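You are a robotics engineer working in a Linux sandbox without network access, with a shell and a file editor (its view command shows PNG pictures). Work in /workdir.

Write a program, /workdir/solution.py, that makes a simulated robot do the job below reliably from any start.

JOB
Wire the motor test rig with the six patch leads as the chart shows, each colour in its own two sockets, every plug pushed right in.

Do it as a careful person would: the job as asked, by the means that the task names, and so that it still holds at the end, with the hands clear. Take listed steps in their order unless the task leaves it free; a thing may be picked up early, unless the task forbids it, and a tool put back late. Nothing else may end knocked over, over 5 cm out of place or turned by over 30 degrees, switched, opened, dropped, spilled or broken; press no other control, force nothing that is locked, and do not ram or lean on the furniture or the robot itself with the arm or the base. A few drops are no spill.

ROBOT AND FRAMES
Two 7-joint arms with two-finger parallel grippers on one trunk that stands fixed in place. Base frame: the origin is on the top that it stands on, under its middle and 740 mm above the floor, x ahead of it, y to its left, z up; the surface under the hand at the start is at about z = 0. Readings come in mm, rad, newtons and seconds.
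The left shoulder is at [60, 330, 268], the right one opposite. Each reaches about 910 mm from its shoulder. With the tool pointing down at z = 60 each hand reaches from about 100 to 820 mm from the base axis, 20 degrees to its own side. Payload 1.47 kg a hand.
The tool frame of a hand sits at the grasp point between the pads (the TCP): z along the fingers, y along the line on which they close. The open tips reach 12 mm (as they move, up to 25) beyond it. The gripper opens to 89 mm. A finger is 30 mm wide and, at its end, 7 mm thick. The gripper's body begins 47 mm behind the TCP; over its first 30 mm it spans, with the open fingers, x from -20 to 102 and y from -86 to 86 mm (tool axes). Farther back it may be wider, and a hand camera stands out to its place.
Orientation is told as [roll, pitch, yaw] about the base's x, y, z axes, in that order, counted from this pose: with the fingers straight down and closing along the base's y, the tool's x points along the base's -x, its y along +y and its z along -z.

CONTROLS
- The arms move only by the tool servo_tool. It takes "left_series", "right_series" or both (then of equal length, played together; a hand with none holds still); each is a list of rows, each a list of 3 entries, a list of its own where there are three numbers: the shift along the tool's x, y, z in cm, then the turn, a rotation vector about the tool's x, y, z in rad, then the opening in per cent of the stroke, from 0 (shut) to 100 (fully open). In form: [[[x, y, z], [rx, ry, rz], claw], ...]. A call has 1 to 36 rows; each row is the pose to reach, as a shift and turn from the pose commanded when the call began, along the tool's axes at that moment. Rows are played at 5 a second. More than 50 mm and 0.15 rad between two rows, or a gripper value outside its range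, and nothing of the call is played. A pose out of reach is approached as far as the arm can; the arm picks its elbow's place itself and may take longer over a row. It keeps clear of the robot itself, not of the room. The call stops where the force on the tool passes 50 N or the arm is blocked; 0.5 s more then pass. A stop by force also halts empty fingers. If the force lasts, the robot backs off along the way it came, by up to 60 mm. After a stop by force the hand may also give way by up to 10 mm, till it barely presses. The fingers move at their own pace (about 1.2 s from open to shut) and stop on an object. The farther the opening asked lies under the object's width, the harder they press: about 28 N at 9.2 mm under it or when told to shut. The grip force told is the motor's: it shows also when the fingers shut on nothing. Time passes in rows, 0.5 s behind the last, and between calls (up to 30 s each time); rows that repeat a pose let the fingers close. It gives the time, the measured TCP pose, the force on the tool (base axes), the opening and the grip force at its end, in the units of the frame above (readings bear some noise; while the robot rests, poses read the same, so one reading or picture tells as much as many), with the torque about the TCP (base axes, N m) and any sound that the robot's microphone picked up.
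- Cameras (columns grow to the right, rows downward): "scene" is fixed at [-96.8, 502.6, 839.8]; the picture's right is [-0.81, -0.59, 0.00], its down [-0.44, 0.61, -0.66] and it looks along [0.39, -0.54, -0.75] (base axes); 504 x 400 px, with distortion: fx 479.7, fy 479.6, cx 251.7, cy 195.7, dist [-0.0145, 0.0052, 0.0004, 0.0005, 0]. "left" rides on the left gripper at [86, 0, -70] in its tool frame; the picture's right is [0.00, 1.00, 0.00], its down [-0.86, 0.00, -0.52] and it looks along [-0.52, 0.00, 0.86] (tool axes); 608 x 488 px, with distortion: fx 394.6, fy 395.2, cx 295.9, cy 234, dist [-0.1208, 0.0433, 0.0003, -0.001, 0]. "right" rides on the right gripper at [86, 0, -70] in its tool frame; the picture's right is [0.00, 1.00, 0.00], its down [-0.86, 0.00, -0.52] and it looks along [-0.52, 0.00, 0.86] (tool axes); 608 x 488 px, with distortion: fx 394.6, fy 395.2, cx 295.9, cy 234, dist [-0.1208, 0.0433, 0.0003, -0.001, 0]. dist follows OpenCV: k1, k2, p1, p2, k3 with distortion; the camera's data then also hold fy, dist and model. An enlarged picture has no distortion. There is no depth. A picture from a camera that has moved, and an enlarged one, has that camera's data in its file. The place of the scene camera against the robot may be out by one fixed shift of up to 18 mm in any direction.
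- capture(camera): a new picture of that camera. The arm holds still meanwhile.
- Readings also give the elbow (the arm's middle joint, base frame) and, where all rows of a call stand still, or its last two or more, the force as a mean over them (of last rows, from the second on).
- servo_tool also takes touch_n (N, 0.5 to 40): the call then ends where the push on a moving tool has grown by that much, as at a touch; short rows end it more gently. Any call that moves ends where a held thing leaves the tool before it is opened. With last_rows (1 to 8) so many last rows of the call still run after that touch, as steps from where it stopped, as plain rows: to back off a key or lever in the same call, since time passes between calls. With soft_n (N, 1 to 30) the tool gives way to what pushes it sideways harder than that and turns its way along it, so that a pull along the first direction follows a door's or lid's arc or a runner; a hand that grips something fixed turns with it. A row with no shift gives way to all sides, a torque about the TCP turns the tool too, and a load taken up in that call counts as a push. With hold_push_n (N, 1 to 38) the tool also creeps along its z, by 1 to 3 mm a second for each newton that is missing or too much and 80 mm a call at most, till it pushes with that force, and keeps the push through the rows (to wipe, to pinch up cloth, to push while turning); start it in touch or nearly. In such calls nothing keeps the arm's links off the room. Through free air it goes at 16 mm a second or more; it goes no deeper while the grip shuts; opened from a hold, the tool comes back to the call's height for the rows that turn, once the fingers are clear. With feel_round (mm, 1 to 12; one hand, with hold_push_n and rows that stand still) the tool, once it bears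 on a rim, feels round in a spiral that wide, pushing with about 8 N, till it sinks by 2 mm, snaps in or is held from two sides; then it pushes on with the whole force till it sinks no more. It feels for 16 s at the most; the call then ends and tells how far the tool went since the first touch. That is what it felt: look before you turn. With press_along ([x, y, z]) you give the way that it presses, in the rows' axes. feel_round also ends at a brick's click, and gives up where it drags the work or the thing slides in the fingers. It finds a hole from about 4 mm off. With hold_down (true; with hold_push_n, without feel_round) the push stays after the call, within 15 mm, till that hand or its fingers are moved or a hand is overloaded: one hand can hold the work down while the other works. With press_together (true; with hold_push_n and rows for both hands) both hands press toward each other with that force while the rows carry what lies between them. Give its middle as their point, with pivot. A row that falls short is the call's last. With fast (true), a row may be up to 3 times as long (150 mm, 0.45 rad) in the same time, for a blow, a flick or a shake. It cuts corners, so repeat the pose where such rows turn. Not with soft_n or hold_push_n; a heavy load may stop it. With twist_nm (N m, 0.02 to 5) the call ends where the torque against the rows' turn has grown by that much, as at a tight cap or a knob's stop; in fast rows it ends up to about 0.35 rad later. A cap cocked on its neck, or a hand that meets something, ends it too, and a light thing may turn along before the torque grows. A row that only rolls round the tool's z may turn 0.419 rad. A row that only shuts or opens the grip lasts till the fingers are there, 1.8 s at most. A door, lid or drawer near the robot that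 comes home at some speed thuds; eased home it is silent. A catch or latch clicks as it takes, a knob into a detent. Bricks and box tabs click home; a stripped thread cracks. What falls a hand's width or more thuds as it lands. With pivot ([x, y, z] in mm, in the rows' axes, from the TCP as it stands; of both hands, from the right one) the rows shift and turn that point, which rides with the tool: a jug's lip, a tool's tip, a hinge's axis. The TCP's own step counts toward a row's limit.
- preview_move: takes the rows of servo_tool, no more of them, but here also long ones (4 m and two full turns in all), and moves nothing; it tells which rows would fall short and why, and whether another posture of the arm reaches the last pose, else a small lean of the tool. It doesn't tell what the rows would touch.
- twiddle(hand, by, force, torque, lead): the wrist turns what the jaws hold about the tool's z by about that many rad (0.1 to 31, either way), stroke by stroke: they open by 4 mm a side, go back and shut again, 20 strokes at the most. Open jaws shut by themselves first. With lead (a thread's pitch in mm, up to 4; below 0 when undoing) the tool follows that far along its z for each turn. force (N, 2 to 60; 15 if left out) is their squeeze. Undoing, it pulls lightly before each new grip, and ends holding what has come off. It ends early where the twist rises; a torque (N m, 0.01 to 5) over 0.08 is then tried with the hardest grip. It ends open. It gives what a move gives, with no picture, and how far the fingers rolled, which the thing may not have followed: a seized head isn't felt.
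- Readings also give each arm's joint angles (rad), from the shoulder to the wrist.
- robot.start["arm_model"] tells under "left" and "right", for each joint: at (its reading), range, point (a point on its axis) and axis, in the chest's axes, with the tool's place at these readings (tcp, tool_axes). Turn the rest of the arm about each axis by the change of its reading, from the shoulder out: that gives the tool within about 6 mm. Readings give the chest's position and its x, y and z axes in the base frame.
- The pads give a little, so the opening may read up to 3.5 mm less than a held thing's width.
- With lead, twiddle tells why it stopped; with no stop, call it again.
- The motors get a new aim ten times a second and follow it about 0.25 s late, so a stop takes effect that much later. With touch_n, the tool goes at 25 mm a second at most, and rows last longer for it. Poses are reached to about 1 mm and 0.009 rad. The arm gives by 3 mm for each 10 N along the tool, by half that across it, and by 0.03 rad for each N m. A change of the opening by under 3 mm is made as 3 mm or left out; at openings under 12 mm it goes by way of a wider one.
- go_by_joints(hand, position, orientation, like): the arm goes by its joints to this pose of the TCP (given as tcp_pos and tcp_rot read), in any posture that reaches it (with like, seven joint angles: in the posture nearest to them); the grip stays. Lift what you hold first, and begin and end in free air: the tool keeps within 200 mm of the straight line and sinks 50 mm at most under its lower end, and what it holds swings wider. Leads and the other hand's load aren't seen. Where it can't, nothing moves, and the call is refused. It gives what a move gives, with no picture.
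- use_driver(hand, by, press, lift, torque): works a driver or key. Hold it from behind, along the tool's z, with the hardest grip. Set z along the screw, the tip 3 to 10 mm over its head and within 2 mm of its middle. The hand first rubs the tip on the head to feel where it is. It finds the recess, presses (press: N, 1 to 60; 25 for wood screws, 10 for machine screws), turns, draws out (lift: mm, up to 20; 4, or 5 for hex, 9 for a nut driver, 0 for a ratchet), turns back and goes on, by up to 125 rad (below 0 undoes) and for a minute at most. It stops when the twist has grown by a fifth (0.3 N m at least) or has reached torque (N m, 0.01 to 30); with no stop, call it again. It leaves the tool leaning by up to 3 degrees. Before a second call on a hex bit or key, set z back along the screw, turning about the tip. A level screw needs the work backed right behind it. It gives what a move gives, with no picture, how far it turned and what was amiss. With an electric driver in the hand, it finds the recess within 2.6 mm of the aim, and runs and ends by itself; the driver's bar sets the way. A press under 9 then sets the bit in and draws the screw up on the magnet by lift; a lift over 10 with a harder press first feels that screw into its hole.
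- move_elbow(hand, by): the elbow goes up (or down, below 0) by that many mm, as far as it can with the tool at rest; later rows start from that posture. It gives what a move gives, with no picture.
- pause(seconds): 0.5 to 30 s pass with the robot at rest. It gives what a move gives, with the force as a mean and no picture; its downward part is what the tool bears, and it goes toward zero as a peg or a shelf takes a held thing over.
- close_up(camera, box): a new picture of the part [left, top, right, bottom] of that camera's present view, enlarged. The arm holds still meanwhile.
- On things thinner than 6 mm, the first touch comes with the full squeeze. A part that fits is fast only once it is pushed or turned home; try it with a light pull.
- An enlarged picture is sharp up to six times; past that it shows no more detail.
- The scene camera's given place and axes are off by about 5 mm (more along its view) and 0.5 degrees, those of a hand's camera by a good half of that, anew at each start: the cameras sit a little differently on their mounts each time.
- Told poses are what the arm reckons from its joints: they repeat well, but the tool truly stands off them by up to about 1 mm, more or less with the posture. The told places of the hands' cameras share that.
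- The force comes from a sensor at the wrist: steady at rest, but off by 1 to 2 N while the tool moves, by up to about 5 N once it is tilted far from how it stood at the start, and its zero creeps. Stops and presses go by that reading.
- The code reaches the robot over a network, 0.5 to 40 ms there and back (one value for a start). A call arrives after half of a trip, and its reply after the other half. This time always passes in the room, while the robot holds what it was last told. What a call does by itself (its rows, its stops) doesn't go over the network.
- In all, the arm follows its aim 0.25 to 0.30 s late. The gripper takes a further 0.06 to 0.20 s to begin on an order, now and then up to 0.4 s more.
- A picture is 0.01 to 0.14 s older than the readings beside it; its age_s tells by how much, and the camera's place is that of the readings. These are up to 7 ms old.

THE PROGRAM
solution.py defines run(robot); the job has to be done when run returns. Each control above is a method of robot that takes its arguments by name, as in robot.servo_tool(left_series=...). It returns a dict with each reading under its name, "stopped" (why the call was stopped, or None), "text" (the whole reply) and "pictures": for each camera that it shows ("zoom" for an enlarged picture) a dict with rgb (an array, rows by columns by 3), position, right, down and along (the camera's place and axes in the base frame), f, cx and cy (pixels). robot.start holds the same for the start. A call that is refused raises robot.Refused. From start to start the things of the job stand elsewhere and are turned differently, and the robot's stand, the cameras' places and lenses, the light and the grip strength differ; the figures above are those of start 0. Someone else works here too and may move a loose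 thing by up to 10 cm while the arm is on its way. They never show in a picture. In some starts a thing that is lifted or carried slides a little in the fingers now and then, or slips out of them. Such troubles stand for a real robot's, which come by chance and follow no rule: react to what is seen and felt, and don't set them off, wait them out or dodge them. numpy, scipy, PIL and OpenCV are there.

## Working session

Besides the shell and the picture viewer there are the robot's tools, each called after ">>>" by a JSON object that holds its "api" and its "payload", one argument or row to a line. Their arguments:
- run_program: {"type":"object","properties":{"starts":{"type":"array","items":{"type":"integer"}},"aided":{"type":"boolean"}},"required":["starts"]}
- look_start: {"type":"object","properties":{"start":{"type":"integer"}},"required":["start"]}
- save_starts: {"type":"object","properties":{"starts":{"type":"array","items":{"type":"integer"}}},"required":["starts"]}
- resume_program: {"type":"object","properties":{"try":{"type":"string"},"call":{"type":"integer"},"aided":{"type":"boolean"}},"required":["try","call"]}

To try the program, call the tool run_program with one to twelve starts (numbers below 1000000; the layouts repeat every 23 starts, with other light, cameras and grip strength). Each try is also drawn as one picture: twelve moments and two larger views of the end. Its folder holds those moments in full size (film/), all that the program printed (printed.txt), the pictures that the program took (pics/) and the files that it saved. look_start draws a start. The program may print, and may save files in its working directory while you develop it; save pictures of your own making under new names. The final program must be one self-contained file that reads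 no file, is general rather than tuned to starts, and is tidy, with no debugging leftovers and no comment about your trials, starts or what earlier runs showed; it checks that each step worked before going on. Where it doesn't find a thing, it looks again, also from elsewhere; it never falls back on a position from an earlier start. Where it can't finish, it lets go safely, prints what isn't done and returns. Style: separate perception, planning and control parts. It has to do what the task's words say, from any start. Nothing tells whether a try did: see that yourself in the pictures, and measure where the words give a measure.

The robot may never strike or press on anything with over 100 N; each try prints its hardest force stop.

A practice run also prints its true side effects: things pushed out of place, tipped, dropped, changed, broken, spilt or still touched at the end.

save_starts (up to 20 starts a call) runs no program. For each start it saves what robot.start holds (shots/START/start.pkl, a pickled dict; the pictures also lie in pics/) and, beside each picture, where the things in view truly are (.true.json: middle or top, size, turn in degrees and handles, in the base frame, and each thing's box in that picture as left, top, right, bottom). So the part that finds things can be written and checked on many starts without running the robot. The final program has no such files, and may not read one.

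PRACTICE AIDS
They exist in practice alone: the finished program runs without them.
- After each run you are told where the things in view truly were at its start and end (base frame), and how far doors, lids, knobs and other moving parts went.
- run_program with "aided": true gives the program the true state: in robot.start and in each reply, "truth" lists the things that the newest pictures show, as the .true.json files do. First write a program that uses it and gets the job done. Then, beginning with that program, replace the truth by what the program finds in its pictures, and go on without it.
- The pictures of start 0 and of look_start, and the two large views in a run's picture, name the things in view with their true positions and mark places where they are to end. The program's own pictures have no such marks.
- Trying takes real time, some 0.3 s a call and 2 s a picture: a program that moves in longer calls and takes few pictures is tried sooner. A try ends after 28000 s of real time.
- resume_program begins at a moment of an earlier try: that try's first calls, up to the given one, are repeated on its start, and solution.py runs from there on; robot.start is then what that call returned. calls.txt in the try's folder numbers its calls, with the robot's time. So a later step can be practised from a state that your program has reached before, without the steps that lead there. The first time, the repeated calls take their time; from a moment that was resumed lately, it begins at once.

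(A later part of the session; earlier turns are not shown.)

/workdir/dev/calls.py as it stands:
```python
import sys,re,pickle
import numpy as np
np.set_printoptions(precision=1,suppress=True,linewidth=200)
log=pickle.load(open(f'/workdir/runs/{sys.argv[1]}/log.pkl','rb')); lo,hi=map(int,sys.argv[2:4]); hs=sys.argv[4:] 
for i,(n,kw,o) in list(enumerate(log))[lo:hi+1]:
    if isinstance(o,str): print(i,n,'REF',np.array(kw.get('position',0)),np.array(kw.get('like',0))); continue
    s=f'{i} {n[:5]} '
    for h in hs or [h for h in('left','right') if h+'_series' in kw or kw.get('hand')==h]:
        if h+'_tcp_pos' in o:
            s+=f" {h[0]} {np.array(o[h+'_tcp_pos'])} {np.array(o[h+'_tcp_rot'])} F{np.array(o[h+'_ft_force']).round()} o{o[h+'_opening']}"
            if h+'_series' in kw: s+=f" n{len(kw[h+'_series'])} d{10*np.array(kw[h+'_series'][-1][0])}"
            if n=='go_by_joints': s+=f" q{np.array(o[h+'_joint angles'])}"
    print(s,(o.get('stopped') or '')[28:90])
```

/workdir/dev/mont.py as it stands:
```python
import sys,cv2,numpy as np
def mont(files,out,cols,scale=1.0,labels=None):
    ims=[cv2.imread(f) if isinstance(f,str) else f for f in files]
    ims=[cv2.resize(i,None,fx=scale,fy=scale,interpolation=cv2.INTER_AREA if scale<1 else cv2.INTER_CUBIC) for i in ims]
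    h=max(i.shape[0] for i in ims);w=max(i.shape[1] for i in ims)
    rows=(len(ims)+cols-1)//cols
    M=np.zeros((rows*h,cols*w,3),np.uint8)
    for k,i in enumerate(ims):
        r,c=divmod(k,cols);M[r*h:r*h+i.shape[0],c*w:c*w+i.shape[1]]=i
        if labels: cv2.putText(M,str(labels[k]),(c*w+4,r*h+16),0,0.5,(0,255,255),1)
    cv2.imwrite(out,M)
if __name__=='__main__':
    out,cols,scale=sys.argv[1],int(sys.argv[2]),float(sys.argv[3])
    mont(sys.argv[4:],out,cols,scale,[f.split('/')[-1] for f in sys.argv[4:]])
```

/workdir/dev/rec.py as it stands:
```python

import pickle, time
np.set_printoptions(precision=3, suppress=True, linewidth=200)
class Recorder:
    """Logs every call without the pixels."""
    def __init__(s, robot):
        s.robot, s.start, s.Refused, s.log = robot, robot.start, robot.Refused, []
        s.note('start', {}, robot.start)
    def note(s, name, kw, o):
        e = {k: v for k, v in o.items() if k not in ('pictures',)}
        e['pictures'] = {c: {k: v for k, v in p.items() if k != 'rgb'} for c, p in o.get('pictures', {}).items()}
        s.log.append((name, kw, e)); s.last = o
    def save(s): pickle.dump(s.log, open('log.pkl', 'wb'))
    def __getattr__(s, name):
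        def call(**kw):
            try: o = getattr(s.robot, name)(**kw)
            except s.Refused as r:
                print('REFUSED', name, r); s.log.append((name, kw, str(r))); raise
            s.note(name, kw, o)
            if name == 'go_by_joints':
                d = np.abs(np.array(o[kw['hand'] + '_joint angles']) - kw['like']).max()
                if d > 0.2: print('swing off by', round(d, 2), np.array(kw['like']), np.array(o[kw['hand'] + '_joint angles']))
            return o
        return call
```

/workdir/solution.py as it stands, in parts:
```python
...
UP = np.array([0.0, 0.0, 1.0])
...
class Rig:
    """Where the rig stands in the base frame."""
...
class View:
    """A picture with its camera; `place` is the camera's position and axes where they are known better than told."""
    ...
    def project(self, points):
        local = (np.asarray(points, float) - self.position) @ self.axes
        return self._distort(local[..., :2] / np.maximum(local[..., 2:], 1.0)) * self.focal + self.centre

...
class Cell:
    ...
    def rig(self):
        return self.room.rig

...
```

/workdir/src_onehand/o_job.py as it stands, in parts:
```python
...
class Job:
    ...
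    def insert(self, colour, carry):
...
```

```bash
cd /workdir; cp solution.py /tmp/sol_035.py; python3 dev/calls.py 035_start5 306 322 left right | cut -c1-190; sed -n '314,317p' runs/035_start5/calls.txt | cut -c1-200; cat > dev/replay.py <<'E'
import pickle,sys,numpy as np
sys.path.insert(0,'/workdir/dev')
from dbg import *
run,a,b,sock=sys.argv[1],int(sys.argv[2]),int(sys.argv[3]),sys.argv[4]
d='/workdir/runs/'+run; log=pickle.load(open(d+'/log.pkl','rb')); rig=Rig(*pickle.load(open(d+'/cal2.pkl','rb'))[0])
p=dict(log[0][2]['pictures']['scene']); p['rgb']=np.zeros((400,504,3),np.uint8); u=View(p).project(rig.sockets[sock][None]+40*UP)[0]
box=[int(u[0]-63),int(u[1]-50),int(u[0]+63),int(u[1]+50)]
calls=[(n,kw) for n,kw,o in log[a+1:b+1] if not isinstance(o,str)]
open('/workdir/solution.py','w').write(f'''
CALLS={calls!r}
def run(robot):
    robot.close_up(camera="scene",box={box})
    for n,kw in CALLS:
        if n=="servo_tool" and len(kw.get("left_series",kw.get("right_series")))>3 and "touch_n" not in kw and len(kw)==1:
            pass
        r=getattr(robot,n)(**kw)
        robot.close_up(camera="scene",box={box})
''')
E
python3 dev/replay.py 035_start5 315 321 "OUT A"; cut -c1-300 solution.py
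```

```text
306 servo  l [295.1 -70.8 149.1] [ 0.   0.6 -2.9] F[ 0. -1.  0.] o11.5 n14 d[-23.3 -29.1  58.3] r [ 403.3 -164.4  154.1] [-0.1  0.9 -1.1] F[-0.  0. -0.] o11.5 n14 d[-38.  -16.3  47.1] 
307 servo  l [286.6 -69.5 132.3] [ 0.   0.6 -2.9] F[ 0. -1.  0.] o11.5 n2 d[-15.7  -2.5   9.4] r [ 396.7 -164.9  138.3] [-0.1  0.9 -1.1] F[-1.  0. -0.] o11.5 n2 d[-10.3  -5.   13.4] 
308 servo  l [286.8 -70.3  90.2] [-0.   0.6 -2.9] F[ 0. -0.  0.] o11.5 n3 d[-23.7   0.9  34.6] r [ 396.3 -164.8  138.5] [-0.1  0.9 -1.1] F[-0.  0. -0.] o11.5 
309 servo  l [287.4 -71.5  82. ] [-0.   0.6 -2.9] F[-0. -0.  0.] o11.5 n12 d[-9.5  0.3 14.6] r [ 396.3 -164.8  138.5] [-0.1  0.9 -1.1] F[-0.  0. -0.] o11.5 : the force on the tool changed by
310 servo  l [287.4 -71.5  82. ] [-0.   0.6 -2.9] F[-1.  1.  3.] o11.5 n1 d[-1.1 -0.1  1.3] r [ 396.3 -164.8  138.5] [-0.1  0.9 -1.1] F[-0.  0. -0.] o11.5 
311 servo  l [286.7 -70.5  79.5] [-0.   0.6 -2.9] F[-0.  0.  2.] o11.5 n1 d[-1.1 -0.5  1.2] r [ 396.3 -164.7  138.5] [-0.1  0.9 -1.1] F[-1.  0. -0.] o11.5 
312 servo  l [286.9 -70.6  77.8] [-0.   0.6 -2.9] F[-0.  1.  6.] o11.5 n1 d[-1.3 -0.2  1.8] r [ 396.3 -164.7  138.5] [-0.1  0.9 -1.1] F[-0.  0. -0.] o11.5 
313 servo  l [286.8 -70.5  77.8] [ 0.   0.6 -2.9] F[1. 0. 5.] o11.5 n1 d[-0.6 -0.7  0.8] r [ 396.3 -164.7  138.5] [-0.1  0.9 -1.1] F[-0.  0. -0.] o11.5 
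314 servo  l [286.9 -70.3  77.9] [ 0.   0.6 -2.9] F[ 1. -2.  3.] o11.5 n1 d[ 1.2 -0.1 -1.3] r [ 396.3 -164.7  138.5] [-0.1  0.9 -1.1] F[-0.  0. -0.] o11.5 
315 servo  l [286.9 -70.3  78. ] [ 0.   0.6 -2.9] F[ 1. -1.  2.] o11.5 n1 d[ 0.5  0.6 -0.6] r [ 396.3 -164.7  138.5] [-0.1  0.9 -1.1] F[-0.  0. -0.] o11.5 
316 servo  l [286.8 -70.3  77.9] [ 0.   0.6 -2.9] F[ 0. -0.  0.] o19.5 n1 d[0. 0. 0.] r [ 396.4 -164.8  138.5] [-0.1  0.9 -1.1] F[-0.  0. -0.] o11.5 
317 servo  l [286.8 -69.7 207.2] [ 0.   0.6 -2.9] F[ 0. -1.  0.] o19.5 n6 d[  74.4    0.  -106.6] r [ 396.4 -164.8  138.5] [-0.1  0.9 -1.1] F[-0.  0. -0.] o11.5 
318 go_by  l [298.  -67.  220.1] [ 0.   0.  -1.6] F[ 0. -0.  0.] o19.5 q[ 0.2 -0.   0.8  2.1  0.   1.1  2.6] r [ 396.4 -164.8  138.5] [-0.1  0.9 -1.1] F[-0.  0. -0.] o11.5 q[-0.3  0.2  0.3  
319 servo  l [298.1 -67.  220.2] [ 0.   0.  -1.6] F[ 0. -0.  0.] o0.0 n1 d[0. 0. 0.] r [ 396.3 -164.8  138.5] [-0.1  0.9 -1.1] F[-0.  0. -0.] o11.5 
320 servo  l [296.8 -68.7 107.5] [ 0.  -0.  -1.6] F[ 0. -0.  0.] o0.0 n6 d[ -1.3  -0.9 112.4] r [ 396.3 -164.8  138.5] [-0.1  0.9 -1.1] F[-0.  0. -0.] o11.5 
321 servo  l [297.  -68.2  87.1] [ 0.  -0.  -1.6] F[ 0. -1.  0.] o0.0 n14 d[ 0.7  0.7 20.8] r [ 396.3 -164.8  138.5] [-0.1  0.9 -1.1] F[-0.  0.  0.] o11.5 
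322 servo  l [298.6 -67.4 217.4] [-0.  -0.  -1.6] F[ 0. -1.  0.] o0.0 n5 d[  -0.2    0.2 -130. ] r [ 396.3 -164.8  138.5] [-0.1  0.9 -1.1] F[-0.  0.  0.] o11.5 
314 541.6 s servo_tool
315 542.4 s servo_tool
316 543.6 s servo_tool
317 546.2 s servo_tool

CALLS=[('servo_tool', {'left_series': [[[0.0, 0.0, 0.0], [0.0, 0.0, 0.0], 22.471910112359552]]}), ('servo_tool', {'left_series': [[[0.5725743790204498, 0.0002346393661363938, -0.8198527461890425], [2.1820923973986379e-16, 0.0, -3.273341884005298e-16], 22.471910112359552], [[2.0040103265715743, 0.000
def run(robot):
    robot.close_up(camera="scene",box=[229, 144, 355, 244])
    for n,kw in CALLS:
        if n=="servo_tool" and len(kw.get("left_series",kw.get("right_series")))>3 and "touch_n" not in kw and len(kw)==1:
            pass
        r=getattr(robot,n)(**kw)
        robot.close_up(camera="scene",box=[229, 144, 355, 244])
```

```bash
cd /workdir; ls; wc -l src/*.py; ls dev; cat dev/mk.sh; cat dev/main.py; cat dev/lim.py
```

```text
__pycache__
dev
pics
runs
shots
solution.py
src
src_onehand
src_v1
src_v2
start0
view
   134 src/a_head.py
    51 src/a_station.py
    58 src/b_view.py
   137 src/c_rig.py
   264 src/d_plug.py
   207 src/e_leads.py
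    81 src/e_tangle.py
    56 src/e_zhang.py
    82 src/f_chart.py
   216 src/g_arm.py
   108 src/h_moves.py
   169 src/i_grasp.py
   207 src/j_carry.py
   257 src/j_pair.py
   133 src/k_control.py
   131 src/l_cell.py
   141 src/m_lookout.py
   218 src/n_handwork.py
   403 src/o_job.py
  3053 total
base.py
blk.py
cal9.pkl
calls.py
ctx.py
dbg.py
e1.py
e10.py
e11.py
e12.py
e13.py
e14.py
e15.py
e16.py
e17.py
e18.py
e19.py
e2.py
e20.py
e3.py
e4.py
e5.py
e6.py
e7.py
e8.py
e9.py
ed.py
gb3.py
gb4.py
gb5.py
gb6.py
gb7.py
gbj.pkl
gbj.py
gbj2.py
gbj3.py
gbj4.py
gbj5.py
hung.pkl
kin.py
layouts.pkl
lim.py
main.py
mk.sh
mont.py
nb.py
nb2.py
old_fit_held.py
p1.py
p2.py
p3.py
pin.py
pin2.py
rec.py
replay.py
rigs.pkl
seqs.pkl
sf.py
sf2.py
show.py
show.sh
srv.pkl
srv.py
stops.py
t.py
t2.py
t3.py
t4.py
taut.py
taut2.py
ten.py
u.py
x.py
y.py
#!/bin/bash
cd /workdir; cat src/*.py dev/rec.py "$@" > solution.py; python3 -m py_compile solution.py && echo built
import traceback, sys, types, io, os
_sol=sys.modules['sol']=types.ModuleType('sol')
for _k,_v in list(globals().items()):
    if isinstance(_v,type) and _v.__module__==Plug.__module__ and _v is not Plug: _v.__module__='sol'; setattr(_sol,_k,_v)
Plug.__module__='sol'; _sol.Plug=Plug
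class _P(pickle.Pickler):
    def persistent_id(s,o): return 'robot' if isinstance(o,(Recorder,View)) else None
def _dump(name,obj):
    try:
        with open(f'{name}{len(_R[0].log)-1:04d}.pkl','wb') as f: _P(f).dump(obj)
    except Exception as e: print('dump failed',e)
_R=[None]; _n=[0]; _out=open('dbg.txt','w')
def print(*a,**k): _out.write(' '.join(map(str,a))+'\n'); _out.flush()
def debug(*a, plug=None, views=(), rig=None, dump=None):
    r=_R[0]; extra=''
    if dump is not None: _dump(a[0],dump)
    if plug is None and len(views):
        _n[0]+=1; cv2.imwrite(f'd{_n[0]:03d}_{a[0]}.jpg',cv2.resize(views[0].rgb[...,::-1],(400,320),interpolation=cv2.INTER_AREA)); extra=f'd{_n[0]:03d}'
    if plug is not None:
        _n[0]+=1; ims=[]
        for v in views:
            im=v.rgb[...,::-1].copy(); _,uv,n,l,parts=PlugFitter.outline(PlugFitter.__new__(PlugFitter),v,plug.origin[None],plug.frame[None],1.0)
            for p,w in zip(uv[0],l[0]):
                if w>0: cv2.circle(im,(int(round(p[0])),int(round(p[1]))),2,(0,255,0),-1)
            ims.append(cv2.resize(im,(400,320),interpolation=cv2.INTER_AREA))
        cv2.imwrite(f'd{_n[0]:03d}_{a[0]}.jpg',np.hstack(ims))
        extra=f"d{_n[0]:03d} at {rig.to_local(plug.origin).round(1)} tilt {np.degrees(plug.tilt):.0f} boot {np.degrees(np.arcsin(plug.boot[2])):.0f} score {plug.score:.2f}"
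    print(f"[{len(r.log)-1} {r.clock():.0f}s]",*[np.round(x,2) if isinstance(x,np.ndarray) else x for x in a],extra)
Recorder.clock=lambda s: next(e[2]['clock'] for e in s.log[::-1] if not isinstance(e[2],str) and 'clock' in e[2])
_enl=Arms.enlarged
def _e(s,*a): s.last_view=_enl(s,*a); return s.last_view
Arms.enlarged=_e
def _timed(name):
    f=globals()[name]
    def g(*a,**k):
        _dump(name,a); t=time.process_time(); o=f(*a,**k); t=time.process_time()-t
        if t>6: debug('slow',name,round(t))
        return o
    globals()[name]=g
for _k in ('plan_catch','plan_descent','plan_lift','plan_finish') [:3]: _timed(_k)
_st=Job.step
def _s(s): return _st(s) if _R[0].clock()<LIMIT else False
Job.step=_s
def run(robot):
    r=_R[0]=Recorder(robot); job=None; t0=time.time()
    try:
        job=set_up(r)
        pickle.dump((job.cell.rig.place,{h:c.errors for h,c in job.arms.calibrations.items()}),open('cal2.pkl','wb'))
        job.wire(); job.finish()
    except BaseException: print(traceback.format_exc()[-900:])
    S=job.seats.values() if job else []
    end=f'END {sum(s.home for s in S)} checked {sum(s.checked for s in S)} sim {round(r.clock())} real {round(time.time()-t0)} cpu {round(time.process_time())}'
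    print(end); sys.stdout.write(end+'\n'); r.save()
LIMIT=2600
```

```bash
cd /workdir; cat src/a_*.py src/g_arm.py src/h_moves.py
```

```text
import contextlib
import copy
import itertools

import cv2
import numpy as np
from scipy import ndimage
from scipy.optimize import least_squares, minimize
from scipy.spatial import cKDTree
from scipy.spatial.transform import Rotation

# ======================================================================
# Geometry helpers
# ======================================================================

HANDS = ("left", "right")
UP = np.array([0.0, 0.0, 1.0])
TOOL_DOWN = np.diag([-1.0, 1.0, -1.0])


def other_hand(hand):
    return HANDS[hand == "left"]


def unit(v):
    v = np.asarray(v, float)
    return v / (np.linalg.norm(v, axis=-1, keepdims=True) + 1e-12)


def turn(rotvec):
    return Rotation.from_rotvec(np.reshape(rotvec, (-1, 3))).as_matrix().reshape(np.shape(rotvec) + (3,))


def turn_between(a, b):
    """Rotation vector, in the axes of frame a, that takes frame a to frame b."""
    return Rotation.from_matrix(a.swapaxes(-1, -2) @ b).as_rotvec()


def frames_of(poses):
    """Tool frames of poses; a pose is x, y, z, roll, pitch, yaw."""
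    angles = np.asarray(poses, float)[..., 3:]
    return Rotation.from_euler("xyz", angles.reshape(-1, 3)).as_matrix().reshape(angles.shape + (3,)) @ TOOL_DOWN


def pose_of(position, frame):
    angles = Rotation.from_matrix((frame @ TOOL_DOWN).reshape(-1, 3, 3)).as_euler("xyz")
    return np.concatenate([position, angles.reshape(np.shape(position))], -1)


def lean_and_twist(poses):
    """How the tool is turned from upright: by a twist about the vertical, and then by a lean, a rotation vector."""
    frames = frames_of(poses)
    leans = unit(np.cross(-UP, frames[..., 2])) * np.arccos(np.clip(-frames[..., 2, 2:], -1, 1))
    return leans, heading((turn(-leans) @ frames @ TOOL_DOWN)[..., 0])


def carried(poses, points):
    """Where points that are given in the tool's axes are at each pose."""
    return np.asarray(points, float) @ frames_of(poses).swapaxes(-1, -2) + np.asarray(poses)[..., None, :3]


def motion(before, after):
    """The turn and the shift that take what rides with the tool from one pose to another."""
    spin = frames_of(after) @ frames_of(before).T
    return spin, after[:3] - spin @ before[:3]


def moved_poses(poses, spin, shift):
    return pose_of(poses[..., :3] @ spin.T + shift, spin @ frames_of(poses))


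def pose_with(point, place, angles):
    """The pose of these angles that brings a point of the tool to a place."""
    place, angles = np.broadcast_arrays(np.asarray(place, float), np.asarray(angles, float))
    return np.concatenate([place - frames_of(np.concatenate([place, angles], -1)) @ point, angles], -1)


def shifted(pose, shift):
    return pose + np.concatenate([shift, np.zeros_like(shift)], -1)


def raised(pose, height):
    return shifted(pose, np.asarray(height, float)[..., None] * UP)


def drawn_back(pose, distance):
    return shifted(pose, -np.asarray(distance, float)[..., None] * frames_of(pose)[..., 2])


def straight_route(start, goal, step, least=1):
    """At least so many evenly spaced poses after `start` up to `goal`, along a straight line and the shortest turn."""
    frame = frames_of(start)
    shift, spin = goal[:3] - start[:3], turn_between(frame, frames_of(goal))
    count = int(np.ceil(max(np.linalg.norm(shift) / step, np.linalg.norm(spin) / 0.12, least)))
    shares = np.arange(1, count + 1)[:, None] / count
    return pose_of(start[:3] + shares * shift, frame @ turn(shares * spin))


def heading(v):
    return np.arctan2(v[..., 1], v[..., 0])


def level(angle):
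    return np.stack([np.cos(angle), np.sin(angle), 0.0 * angle], -1)


def wrap(angle):
    return (angle + np.pi) % (2 * np.pi) - np.pi


def lifted(xy, z):
    xy = np.asarray(xy, float)[..., :2]
    return np.concatenate([xy, np.broadcast_to(np.asarray(z, float)[..., None], xy.shape[:-1] + (1,))], -1)


def grid(*ticks):
    """All combinations of the ticks, one to a row."""
    return np.stack(np.meshgrid(*ticks, indexing="ij"), -1).reshape(-1, len(ticks)).astype(float)


def sample(image, uv):
    """Bilinear values of an image at pixel places of any shape."""
    flat = np.asarray(uv, np.float32).reshape(-1, 2)
    width = 1024
    padded = np.zeros((-(-len(flat) // width) * width, 2), np.float32)
    padded[:len(flat)] = flat
    out = cv2.remap(image, padded.reshape(-1, width, 2), None, cv2.INTER_LINEAR, borderMode=cv2.BORDER_REPLICATE)
    return out.reshape((-1,) + image.shape[2:])[:len(flat)].reshape(np.shape(uv)[:-1] + image.shape[2:])


def corner_distance(a, b, c):
    """Signed distance from a solid, given the signed distances from three of its faces."""
    outside = np.sqrt(np.maximum(a, 0) ** 2 + np.maximum(b, 0) ** 2 + np.maximum(c, 0) ** 2)
    return outside + np.minimum(np.maximum(np.maximum(a, b), c), 0)

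# ======================================================================
# The workstation, in the rig's own frame (origin on the table under the rig's middle)
# ======================================================================

PANEL_Z, RACK_Z, BOARD_Z = 42.0, 20.0, 10.0
SOCKETS = {
    "PULSE": (-78, 154), "0 V": (-28, 154), "+12 V": (22, 154),
    "GROUND": (-82, 52), "SPEED": (-82, 0), "OUT B": (-82, -52), "POWER": (-32, 52), "OUT A": (-32, -52),
    "IN": (50, 52), "OUT": (50, -52), "PLUS": (-78, -154), "MINUS": (-18, -154),
}
SOCKET_POINTS = lifted(np.array(list(SOCKETS.values())), PANEL_Z)
RING_RADIUS = 7.5

# Blocks that stand on the table: x from, x to, y from, y to, height.
MODULES = [(-111, 111, 105, 203, PANEL_Z), (-111, -5, -79, 79, PANEL_Z),
           (14, 111, -79, 79, PANEL_Z), (-111, 111, -203, -105, PANEL_Z)]
RACKS = [(-124, 124, 242, 366, RACK_Z), (-124, 124, -366, -242, RACK_Z)]
BOARD = (-120, 120, -213, 213, BOARD_Z)
MOTOR = (53, 89, -188, -118, 78)
TRAY = (-135, 145, 404, 600, 26)
NEIGHBOURS = [(-150, 160, 600, 1500, 90), (160, 420, 380, 1500, 270)]
SURFACES = np.array(MODULES + RACKS + [BOARD, MOTOR], float)
BLOCKS = np.array(MODULES + RACKS + [BOARD, MOTOR, TRAY] + NEIGHBOURS, float)
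SIDE_WALL_Y, BACK_WALL_X = -520.0, 410.0
TABLE_EDGE_X = -20.0  # in the base frame


def within(block, xy, margin=0.0):
    return ((xy[..., 0] > block[0] - margin) & (xy[..., 0] < block[1] + margin)
            & (xy[..., 1] > block[2] - margin) & (xy[..., 1] < block[3] + margin))


class Rig:
    """Where the rig stands in the base frame."""

    def __init__(self, x, y, yaw):
        self.place = np.array([x, y, yaw], float)
        self.origin, self.axes = np.array([x, y, 0.0]), turn(yaw * UP)
        self.sockets = dict(zip(SOCKETS, self.to_base(SOCKET_POINTS)))

    def to_base(self, points):
        return np.asarray(points, float) @ self.axes.T + self.origin

    def to_local(self, points):
        return (np.asarray(points, float) - self.origin) @ self.axes

    def height(self, points, margin=0.0):
        """Height of the highest surface within `margin` of each point."""
        local = self.to_local(lifted(points, 0.0))
        return np.max([within(block, local, margin) * block[4] for block in SURFACES], 0)

# ======================================================================
# Planning: the arms' kinematics and the room round them
# ======================================================================

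CAMERA_PLACE = np.array([86.0, 0.0, -70.0])
CAMERA_AXES = np.column_stack([[0, 1, 0], unit([-0.856, 0, -0.517]), unit([-0.517, 0, 0.856])])
FINGER_HALF_WIDTH, FINGER_THICKNESS = 15.0, 7.0


def finger_reach(opening):
    """How far the finger ends stand beyond the TCP."""
    return float(np.interp(opening, [0, 12, 25, 53, 89], [24.2, 24.8, 24.6, 21.7, 11.8]))


def hand_boxes(opening):
    """The gripper as boxes in the tool's axes: x from, x to, y from, y to, z from, z to."""
    gap, end = opening / 2, finger_reach(opening)
    finger = [(-15, 15, gap, gap + FINGER_THICKNESS, end - 39, end),
              (-8, 8, gap, gap + 13.5, end - 39, end - 9),
              (-14, 14, gap + 3, gap + 19, -47, end - 39),
              (-7, 7, gap + 15, gap + 32, -47, end - 48),
              (-7, 7, gap + 30, 0.68 * gap + 56, -62, -36)]
    mirrored = [(x0, x1, -y1, -y0, z0, z1) for x0, x1, y0, y1, z0, z1 in finger]
    body = [(-22, 31, -54, 54, -77, -47), (-36, 37, -54, 54, -160, -77), (-56, -30, -30, 30, -121, -83),
            (74, 97, -13, 13, -88, -65), (85, 109, -13, 13, -100, -78)]
    return np.array(finger + mirrored + body, float)


def hand_points(opening, spacing=12.0):
    """Points along the edges and end faces of the gripper's boxes."""
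    points = []
    for box in hand_boxes(opening):
        size = spacing * (1.0 if box[5] > -45 else 2.0)
        ticks = [np.linspace(box[2 * i], box[2 * i + 1], int(np.ceil((box[2 * i + 1] - box[2 * i]) / size)) + 1)
                 for i in range(3)]
        inside = grid(*ticks)
        faces = (inside == box[0::2]) | (inside == box[1::2])
        points.append(inside[(faces.sum(1) >= 2) | (inside[:, 2] == box[5])])
    return np.vstack(points)


class Kinematics:
    """One arm's joints, for many postures at once."""

    def __init__(self, start, hand):
        model, chest = start["arm_model"][hand], np.array(start["chest position"], float)
        axes = np.array(start["chest axes"], float)
        self.rest, self.limits = np.array(model["at"]), np.array(model["range"])
        self.points, self.axes = np.array(model["point"]) @ axes + chest, unit(np.array(model["axis"]) @ axes)
        self.tcp, self.tool = np.array(model["tcp"]) @ axes + chest, (np.array(model["tool_axes"]) @ axes).T
        self.crosses = [np.cross(np.eye(3), axis) for axis in self.axes]
        self.shoulder, self.sense = self.points[0], np.sign(self.axes[0, 2])

    def forward(self, joints):
        """TCPs, tool frames, and a point on and the direction of each joint's axis."""
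        frame, shift = np.tile(np.eye(3), (len(joints), 1, 1)), np.zeros((len(joints), 3))
        points, axes = np.empty((2, len(joints), 7, 3))
        change = (joints - self.rest)[..., None, None]
        for i, cross in enumerate(self.crosses):
            points[:, i], axes[:, i] = frame @ self.points[i] + shift, frame @ self.axes[i]
            frame = frame @ (np.eye(3) + np.sin(change[:, i]) * cross + (1 - np.cos(change[:, i])) * (cross @ cross))
            shift = points[:, i] - frame @ self.points[i]
        return frame @ self.tcp + shift, frame @ self.tool, points, axes

    def approach(self, joints, poses, rounds):
        """Least joint motion toward the poses, as the servo makes it; and the error before the last round."""
        frames = frames_of(poses)
        for _ in range(rounds):
            tcp, tool, points, axes = self.forward(joints)
            error = np.hstack([(poses[..., :3] - tcp) / 300,
                               Rotation.from_matrix(frames @ tool.swapaxes(1, 2)).as_rotvec()])
            rates = np.concatenate([np.cross(axes, tcp[:, None] - points) / 300, axes], -1)
            change = (rates @ np.linalg.solve(rates.swapaxes(1, 2) @ rates + 1e-3 * np.eye(6), error[..., None]))[..., 0]
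            joints = joints + change * np.minimum(1, 0.6 / (np.abs(change).max(1, keepdims=True) + 1e-9))
        return joints, np.linalg.norm(error, axis=1)

    def postures(self, poses, present):
        """Various postures that reach the poses, and the number of the pose that each belongs to."""
        seeds = np.array([(-swivel, 0.1, swivel, 1.9, wrist, 1.1, 0.0)
                          for swivel in (-1.4, -0.7, 0.0, 0.7, 1.4) for wrist in (-1.5, 0.0, 1.5)])
        bearing = heading(poses[:, :3] - 250 * frames_of(poses)[:, :, 2] - self.shoulder)
        joints = seeds + (self.sense * bearing)[:, None, None] * np.eye(7)[0]
        joints = np.concatenate([joints, np.tile(present, (len(poses), 1, 1))], 1)
        numbers = np.repeat(np.arange(len(poses)), joints.shape[1])
        joints, wanted = joints.reshape(-1, 7), poses[numbers]
        spin = Rotation.from_matrix(self.forward(joints)[1].swapaxes(1, 2) @ frames_of(wanted)).as_quat()
        joints[:, 6] += self.sense * 2 * np.arctan2(spin[:, 2], spin[:, 3])
        joints, error = self.approach(joints, wanted, 12)
        joints[:, 0::2] = wrap(joints[:, 0::2])
        good = (error < 0.003) & (self.joint_margin(joints) > 0)
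        joints, numbers = joints[good], numbers[good]
        _, first = np.unique(np.c_[numbers, np.round(joints / 0.35)], axis=0, return_index=True)
        return joints[first], numbers[first]

    def joint_margin(self, joints):
        """Distance from the joints' limits, a stretched elbow, an upper arm laid far back and a locked wrist, as mm."""
        free = np.minimum(joints - self.limits[:, 0], self.limits[:, 1] - joints).min(-1)
        unlocked = np.hypot(joints[..., 5], np.minimum(np.abs(joints[..., 1]), np.abs(np.cos(joints[..., 4]))))
        return 250 * (np.minimum.reduce([free, joints[..., 3] - 0.45, joints[..., 1] + 1.35, unlocked - 0.08]) - 0.04)

    LINK_RADII = np.array([66, 66, 62, 56, 60, 62, 58, 56, 56, 50, 48, 50, 58, 50, 46, 62, 54, 30, 24, 34, 34], float)
    TOOL_SPHERES = np.array([(0, 0, -255), (0, 0, -185), (0, 0, -110), (0, 0, -55), (90, 0, -82), (0, 0, 2),
                             (0, 50, -18), (0, -50, -18)], float)
    UPPER_ARM, FOREARM, WRIST, WHOLE = slice(0, 5), slice(8, 10), 12, slice(None)
    WRIST_AND_HAND, TOOL, HAND = slice(-10, None), slice(-8, None), slice(-6, None)

    def spheres(self, joints):
        """Centres of the spheres that stand for the links, their side housings and the hand."""
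        tcp, tool, points, axes = self.forward(joints)
        shoulder, upper, elbow, wrist = (points[:, i] for i in (0, 2, 3, 4))
        rise, forearm = upper - shoulder, axes[:, 4] * ((elbow - wrist) * axes[:, 4]).sum(-1, keepdims=True)
        links = [shoulder, shoulder + 65 * axes[:, 1], shoulder + 0.3 * rise + 55 * axes[:, 1],
                 shoulder + 0.45 * rise, shoulder + 0.8 * rise, elbow + 18 * axes[:, 3], elbow - 55 * axes[:, 3],
                 wrist + 0.8 * forearm - 55 * axes[:, 3], wrist + 0.78 * forearm, wrist + 0.55 * forearm,
                 wrist + 0.3 * forearm - 20 * axes[:, 5], wrist - 55 * axes[:, 5], wrist]
        return np.concatenate([np.stack(links, 1), self.TOOL_SPHERES @ tool.swapaxes(1, 2) + tcp[:, None]], 1)

    @classmethod
    def apart(cls, centres, part, other_centres, other_part):
        """Least clearance between two parts, of one arm or of both, for each posture."""
        a, b = centres[:, part], other_centres[:, other_part]
        squares = (a ** 2).sum(-1)[:, :, None] + (b ** 2).sum(-1)[:, None] - 2 * a @ b.swapaxes(1, 2)
        return (np.sqrt(np.maximum(squares, 0)) - cls.LINK_RADII[part, None] - cls.LINK_RADII[other_part]).min((1, 2))


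def segment_distance(points, a, b):
    along = np.clip((points - a) @ (b - a) / ((b - a) @ (b - a) + 1e-9), 0, 1)
    return np.linalg.norm(points - a - along[..., None] * (b - a), axis=-1)


class Room:
    """Clearances from the furniture and from the robot itself; `joints` holds both arms' present postures."""

    POST = [((0, 0, 0), (0, 0, 70), 52), ((55, 0, 90), (-90, 0, 90), 40),
            ((-24, 0, 100), (-165, 0, 720), 24), ((-165, 0, 720), (-60, 0, 980), 60)]
    LEAD_HEIGHT = 25.0

    def __init__(self, rig, kinematics, joints):
        self.rig, self.kinematics, self.joints = rig, kinematics, joints
        self.lead = None  # the room taken by a lead that hangs from a hand: two ends and a radius
        self.refused = {hand: [] for hand in HANDS}  # postures that the robot wouldn't go to
        self.chart = Chart(rig.to_base([135.0, 0.0, 0.0]), rig.place[2], half_width=290.0)
        self.columns = {hand: [(lifted(k.shoulder, 0), k.shoulder, 50), (lifted(k.shoulder, -50),) * 2 + (82,)]
                        for hand, k in kinematics.items()}

    def with_posture(self, hand, joints):
        """The room as it would be with one arm in another posture."""
        room = copy.copy(self)
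        room.joints = {**self.joints, hand: joints}
        return room

    def furniture_distance(self, points):
        """Distance from the table, the blocks on it, the chart and the walls; below zero inside them."""
        local = self.rig.to_local(points)
        x, y, z = local[..., 0], local[..., 1], local[..., 2]
        distance = np.minimum.reduce([z, y - SIDE_WALL_Y, BACK_WALL_X - x, self.chart.distance(points)])
        for x0, x1, y0, y1, top in BLOCKS:
            block = corner_distance(np.maximum(x0 - x, x - x1), np.maximum(y0 - y, y - y1), z - top)
            distance = np.minimum(distance, block)
        return distance

    def stand_distance(self, points, hands=HANDS):
        """Distance from the robot's post and the arms' columns."""
        capsules = self.POST + [capsule for hand in hands for capsule in self.columns[hand]]
        return np.min([segment_distance(points, np.array(a, float), np.array(b, float)) - r for a, b, r in capsules], 0)

    def is_open_ground(self, eye, point):
        """Whether a point is one where a lead can lie, with neither the chart nor the robot's stand before it."""
        local = self.rig.to_local(point)
        sight = np.linspace(point, eye, 80)
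        return bool(not within(TRAY, local) and not within(NEIGHBOURS[0], local) and not within(MOTOR, local, -6)
                    and SIDE_WALL_Y < local[1] and local[0] < BACK_WALL_X and self.stand_distance(sight).min() > 0
                    and not self.chart.hides(eye, point))

    def arm_margin(self, hand, joints, with_hand=False):
        """Least clearance of each posture; the leads, and the hand against the furniture, count only if asked.

        With the elbow behind and the wrist above the shoulder the robot doesn't keep to a posture; that counts too."""
        arm, other = self.kinematics[hand], other_hand(hand)
        centres, radii = arm.spheres(joints), arm.LINK_RADII
        fixed = np.minimum(self.furniture_distance(centres), self.stand_distance(centres, [other]))
        fixed[:, 8:] = np.minimum(fixed[:, 8:], self.stand_distance(centres[:, 8:], [hand]))
        fixed[:, arm.HAND] += -self.LEAD_HEIGHT if with_hand else np.inf
        if with_hand and self.lead:
            fixed = np.minimum(fixed, segment_distance(centres, *self.lead[:2]) - self.lead[2])
        elevation = np.arcsin(unit(centres[:, arm.WRIST] - arm.shoulder)[:, 2])
        beside = self.kinematics[other].spheres(self.joints[other][None])
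        return np.minimum.reduce([
            (fixed - radii).min(1), arm.joint_margin(joints), 250 * np.maximum(joints[:, 1] + 0.9, 0.92 - elevation),
            arm.apart(centres, arm.WRIST_AND_HAND, centres, arm.UPPER_ARM),
            arm.apart(centres, arm.HAND, centres, arm.FOREARM),
            arm.apart(centres, arm.WHOLE, beside, arm.WHOLE) - (25 if with_hand else 15)])

    def refusal_costs(self, hand, joints):
        """The cost of postures that are like one that the robot has refused."""
        return 6.0 * sum(np.abs(joints - refused)[:, :6].max(1) < 0.4 for refused in self.refused[hand])

    def arms_apart(self, postures):
        """Clearance between the arms; `postures` holds as many for the one hand as for the other."""
        left, right = (self.kinematics[hand].spheres(postures[hand]) for hand in HANDS)
        return Kinematics.apart(left, Kinematics.WHOLE, right, Kinematics.WHOLE)

    def robot_hides(self, hand, joints, eyes, points):
        """For each posture of an arm and its camera's place: which of the points lie behind a part of the robot."""
        arm, other = self.kinematics[hand], other_hand(hand)
        still = list(zip(self.kinematics[other].spheres(self.joints[other][None])[0], arm.LINK_RADII))
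        for a, b, radius in self.POST + [column[0] for column in self.columns.values()]:
            count = int(np.linalg.norm(np.subtract(b, a)) / radius) + 2
            still += [(centre, radius) for centre in np.linspace(a, b, count)]
        centres = np.concatenate([arm.spheres(joints)[:, :12], np.tile([c for c, _ in still], (len(joints), 1, 1))], 1)
        radii = np.r_[arm.LINK_RADII[:12], [r for _, r in still]]
        sights, offsets = points - eyes[:, None], centres - eyes[:, None]
        along = np.clip(unit(sights) @ offsets.swapaxes(1, 2), 0, np.linalg.norm(sights, axis=-1, keepdims=True))
        beside = (offsets ** 2).sum(-1)[:, None] - 2 * along * (unit(sights) @ offsets.swapaxes(1, 2)) + along ** 2
        return (beside < radii ** 2).any(-1)


# ======================================================================
# Planning: moves through free air, and where to look from
# ======================================================================

SIGHT = unit(CAMERA_AXES @ [0.0, -0.22, 1.0])
JOINT_WEIGHTS = np.array([1.0, 1.0, 1.0, 1.0, 0.8, 0.8, 0.6])
SAFE_MARGIN = 20.0


def travel_cost(start, goals):
    change = np.abs(goals - start) * JOINT_WEIGHTS
    return change.max(-1) + 0.15 * change.sum(-1)


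def tightness(margin):
    """A cost that grows as a clearance shrinks."""
    return np.where(margin > 0, (np.maximum(45 - margin, 0) / 22) ** 2, np.inf)


def free_path(room, hand, goal, rng):
    """Postures that lead to the goal by straight joint moves, or None."""
    start = room.joints[hand]
    at_start, at_goal = room.arm_margin(hand, np.array([start, goal]), True) - 3

    def is_free(joints):
        need = np.minimum(np.clip(min(at_start, at_goal), 8.0, SAFE_MARGIN),
                          np.minimum(at_start + 40 * np.maximum(np.abs(joints - start).max(1) - 0.3, 0),
                                     at_goal + 40 * np.maximum(np.abs(joints - goal).max(1) - 0.3, 0)))
        return room.arm_margin(hand, joints, True) > need

    def clear(a, b):
        a, b = (x.copy() for x in np.broadcast_arrays(np.atleast_2d(a), np.atleast_2d(b)))
        good = np.ones(len(a), bool)
        for shares in (np.arange(1, 4) / 4, np.arange(1, 16, 2) / 16, np.r_[2:32:8, 6:32:8, 1:32:2] / 32):
            if good.any():
                between = a[good, None] + shares[:, None] * (b - a)[good, None]
                good[good] = is_free(between.reshape(-1, 7)).reshape(-1, len(shares)).all(1)
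        return good

    if clear(start, goal)[0]:
        return [goal]
    for attempt in range(1, 5):
        shares, spreads = rng.uniform(0, 1, (500, 1)) ** attempt, rng.uniform(0.1, 0.9, (500, 1))
        vias = start + shares * (goal - start) + spreads * rng.normal(size=(500, 7))
        vias = vias[room.arm_margin(hand, vias, True) > SAFE_MARGIN + 10]
        vias = vias[np.argsort(travel_cost(start, vias) + travel_cost(vias, goal))[:160 * attempt]]
        from_start, to_goal = clear(start, vias), clear(vias, goal)
        if (from_start & to_goal).any():
            return [vias[from_start & to_goal][0], goal]
        for first in vias[from_start][:25]:
            seconds = vias[to_goal][:25]
            linked = clear(first, seconds) if len(seconds) else np.zeros(0, bool)
            if linked.any():
                return [first, seconds[linked][0], goal]
    return None


def in_picture(poses, points):
    """For each pose, which points the hand camera shows clear of the open fingers."""
    local = (points - carried(poses, CAMERA_PLACE[None])) @ (frames_of(poses) @ CAMERA_AXES)
    x, y = (local[..., i] / np.maximum(local[..., 2], 1.0) for i in range(2))
    return (np.abs(x) < 0.74) & (y > -0.58) & (y < 0.11)


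def look_choices(room, hand, points, distance, toward=-UP, unlike=()):
    """Postures for a look at some points along about `toward`, with their costs; `unlike` lists earlier views."""
    points = np.atleast_2d(points)
    angles = grid([-0.4, 0.0, 0.4], np.arange(-1.05, 1.8, 0.35), np.arange(12) * np.pi / 6)
    poses = pose_with(CAMERA_PLACE + distance * SIGHT, points.mean(0), angles)
    sights = frames_of(poses) @ SIGHT
    costs = 5.0 * np.arccos(np.clip(sights @ toward, -1, 1)) ** 2 + 12.0 * (1 - in_picture(poses, points).mean(1))
    for earlier in unlike:
        before = unit(points.mean(0) - earlier.position)
        costs += 14.0 * np.maximum(0.5 - np.arccos(np.clip(sights @ before, -1, 1)), 0)
    best = np.argsort(costs)[:60]
    joints, numbers = room.kinematics[hand].postures(poses[best], room.joints[hand])
    numbers = best[numbers]
    if len(joints) == 0:
        return joints, np.zeros(0)
    hidden = room.robot_hides(hand, joints, carried(poses[numbers], CAMERA_PLACE[None])[:, 0], points)
    return joints, (costs[numbers] + 12.0 * hidden.mean(1) + 0.6 * travel_cost(room.joints[hand], joints)
                    + tightness(room.arm_margin(hand, joints, True)) + room.refusal_costs(hand, joints))


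def side_look_choices(room, hand, held, pose):
    """Postures for a look at the plug that the other hand holds at a pose, about along the line on which it closes."""
    plug, closing = held.carried_to(pose), frames_of(pose)[:, 1]
    options = [look_choices(room, hand, [plug.tip, plug.tip - 10 * plug.pin], distance, unit(side * closing - 0.45 * UP))
               for distance in (260.0, 380.0) for side in (1, -1)]
    return np.vstack([joints for joints, _ in options]), np.concatenate([costs for _, costs in options])


def parking_choices(room, hand):
    """Upright postures that leave the bench to the other arm, with their costs."""
    arm = room.kinematics[hand]
    bearings = np.sign(arm.shoulder[1]) * arm.sense * np.array([0.0, 0.3, 0.6, 0.9])
    joints = np.array([[bearing, -0.45, 0.0, 1.5, 0.0, 1.9, 0.0] for bearing in bearings])
    joints[:, 6] = np.clip(room.joints[hand][6], -2.0, 2.0)
    return joints, 0.5 * (0.9 - np.abs(bearings)) + tightness(room.arm_margin(hand, joints, True))


def cleared_for(room, hand):
    """The room as it will be once the other arm is parked."""
    other = other_hand(hand)
    joints, costs = parking_choices(room.with_posture(hand, parking_choices(room, hand)[0][-1]), other)
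    return room.with_posture(other, joints[costs.argmin()])
```

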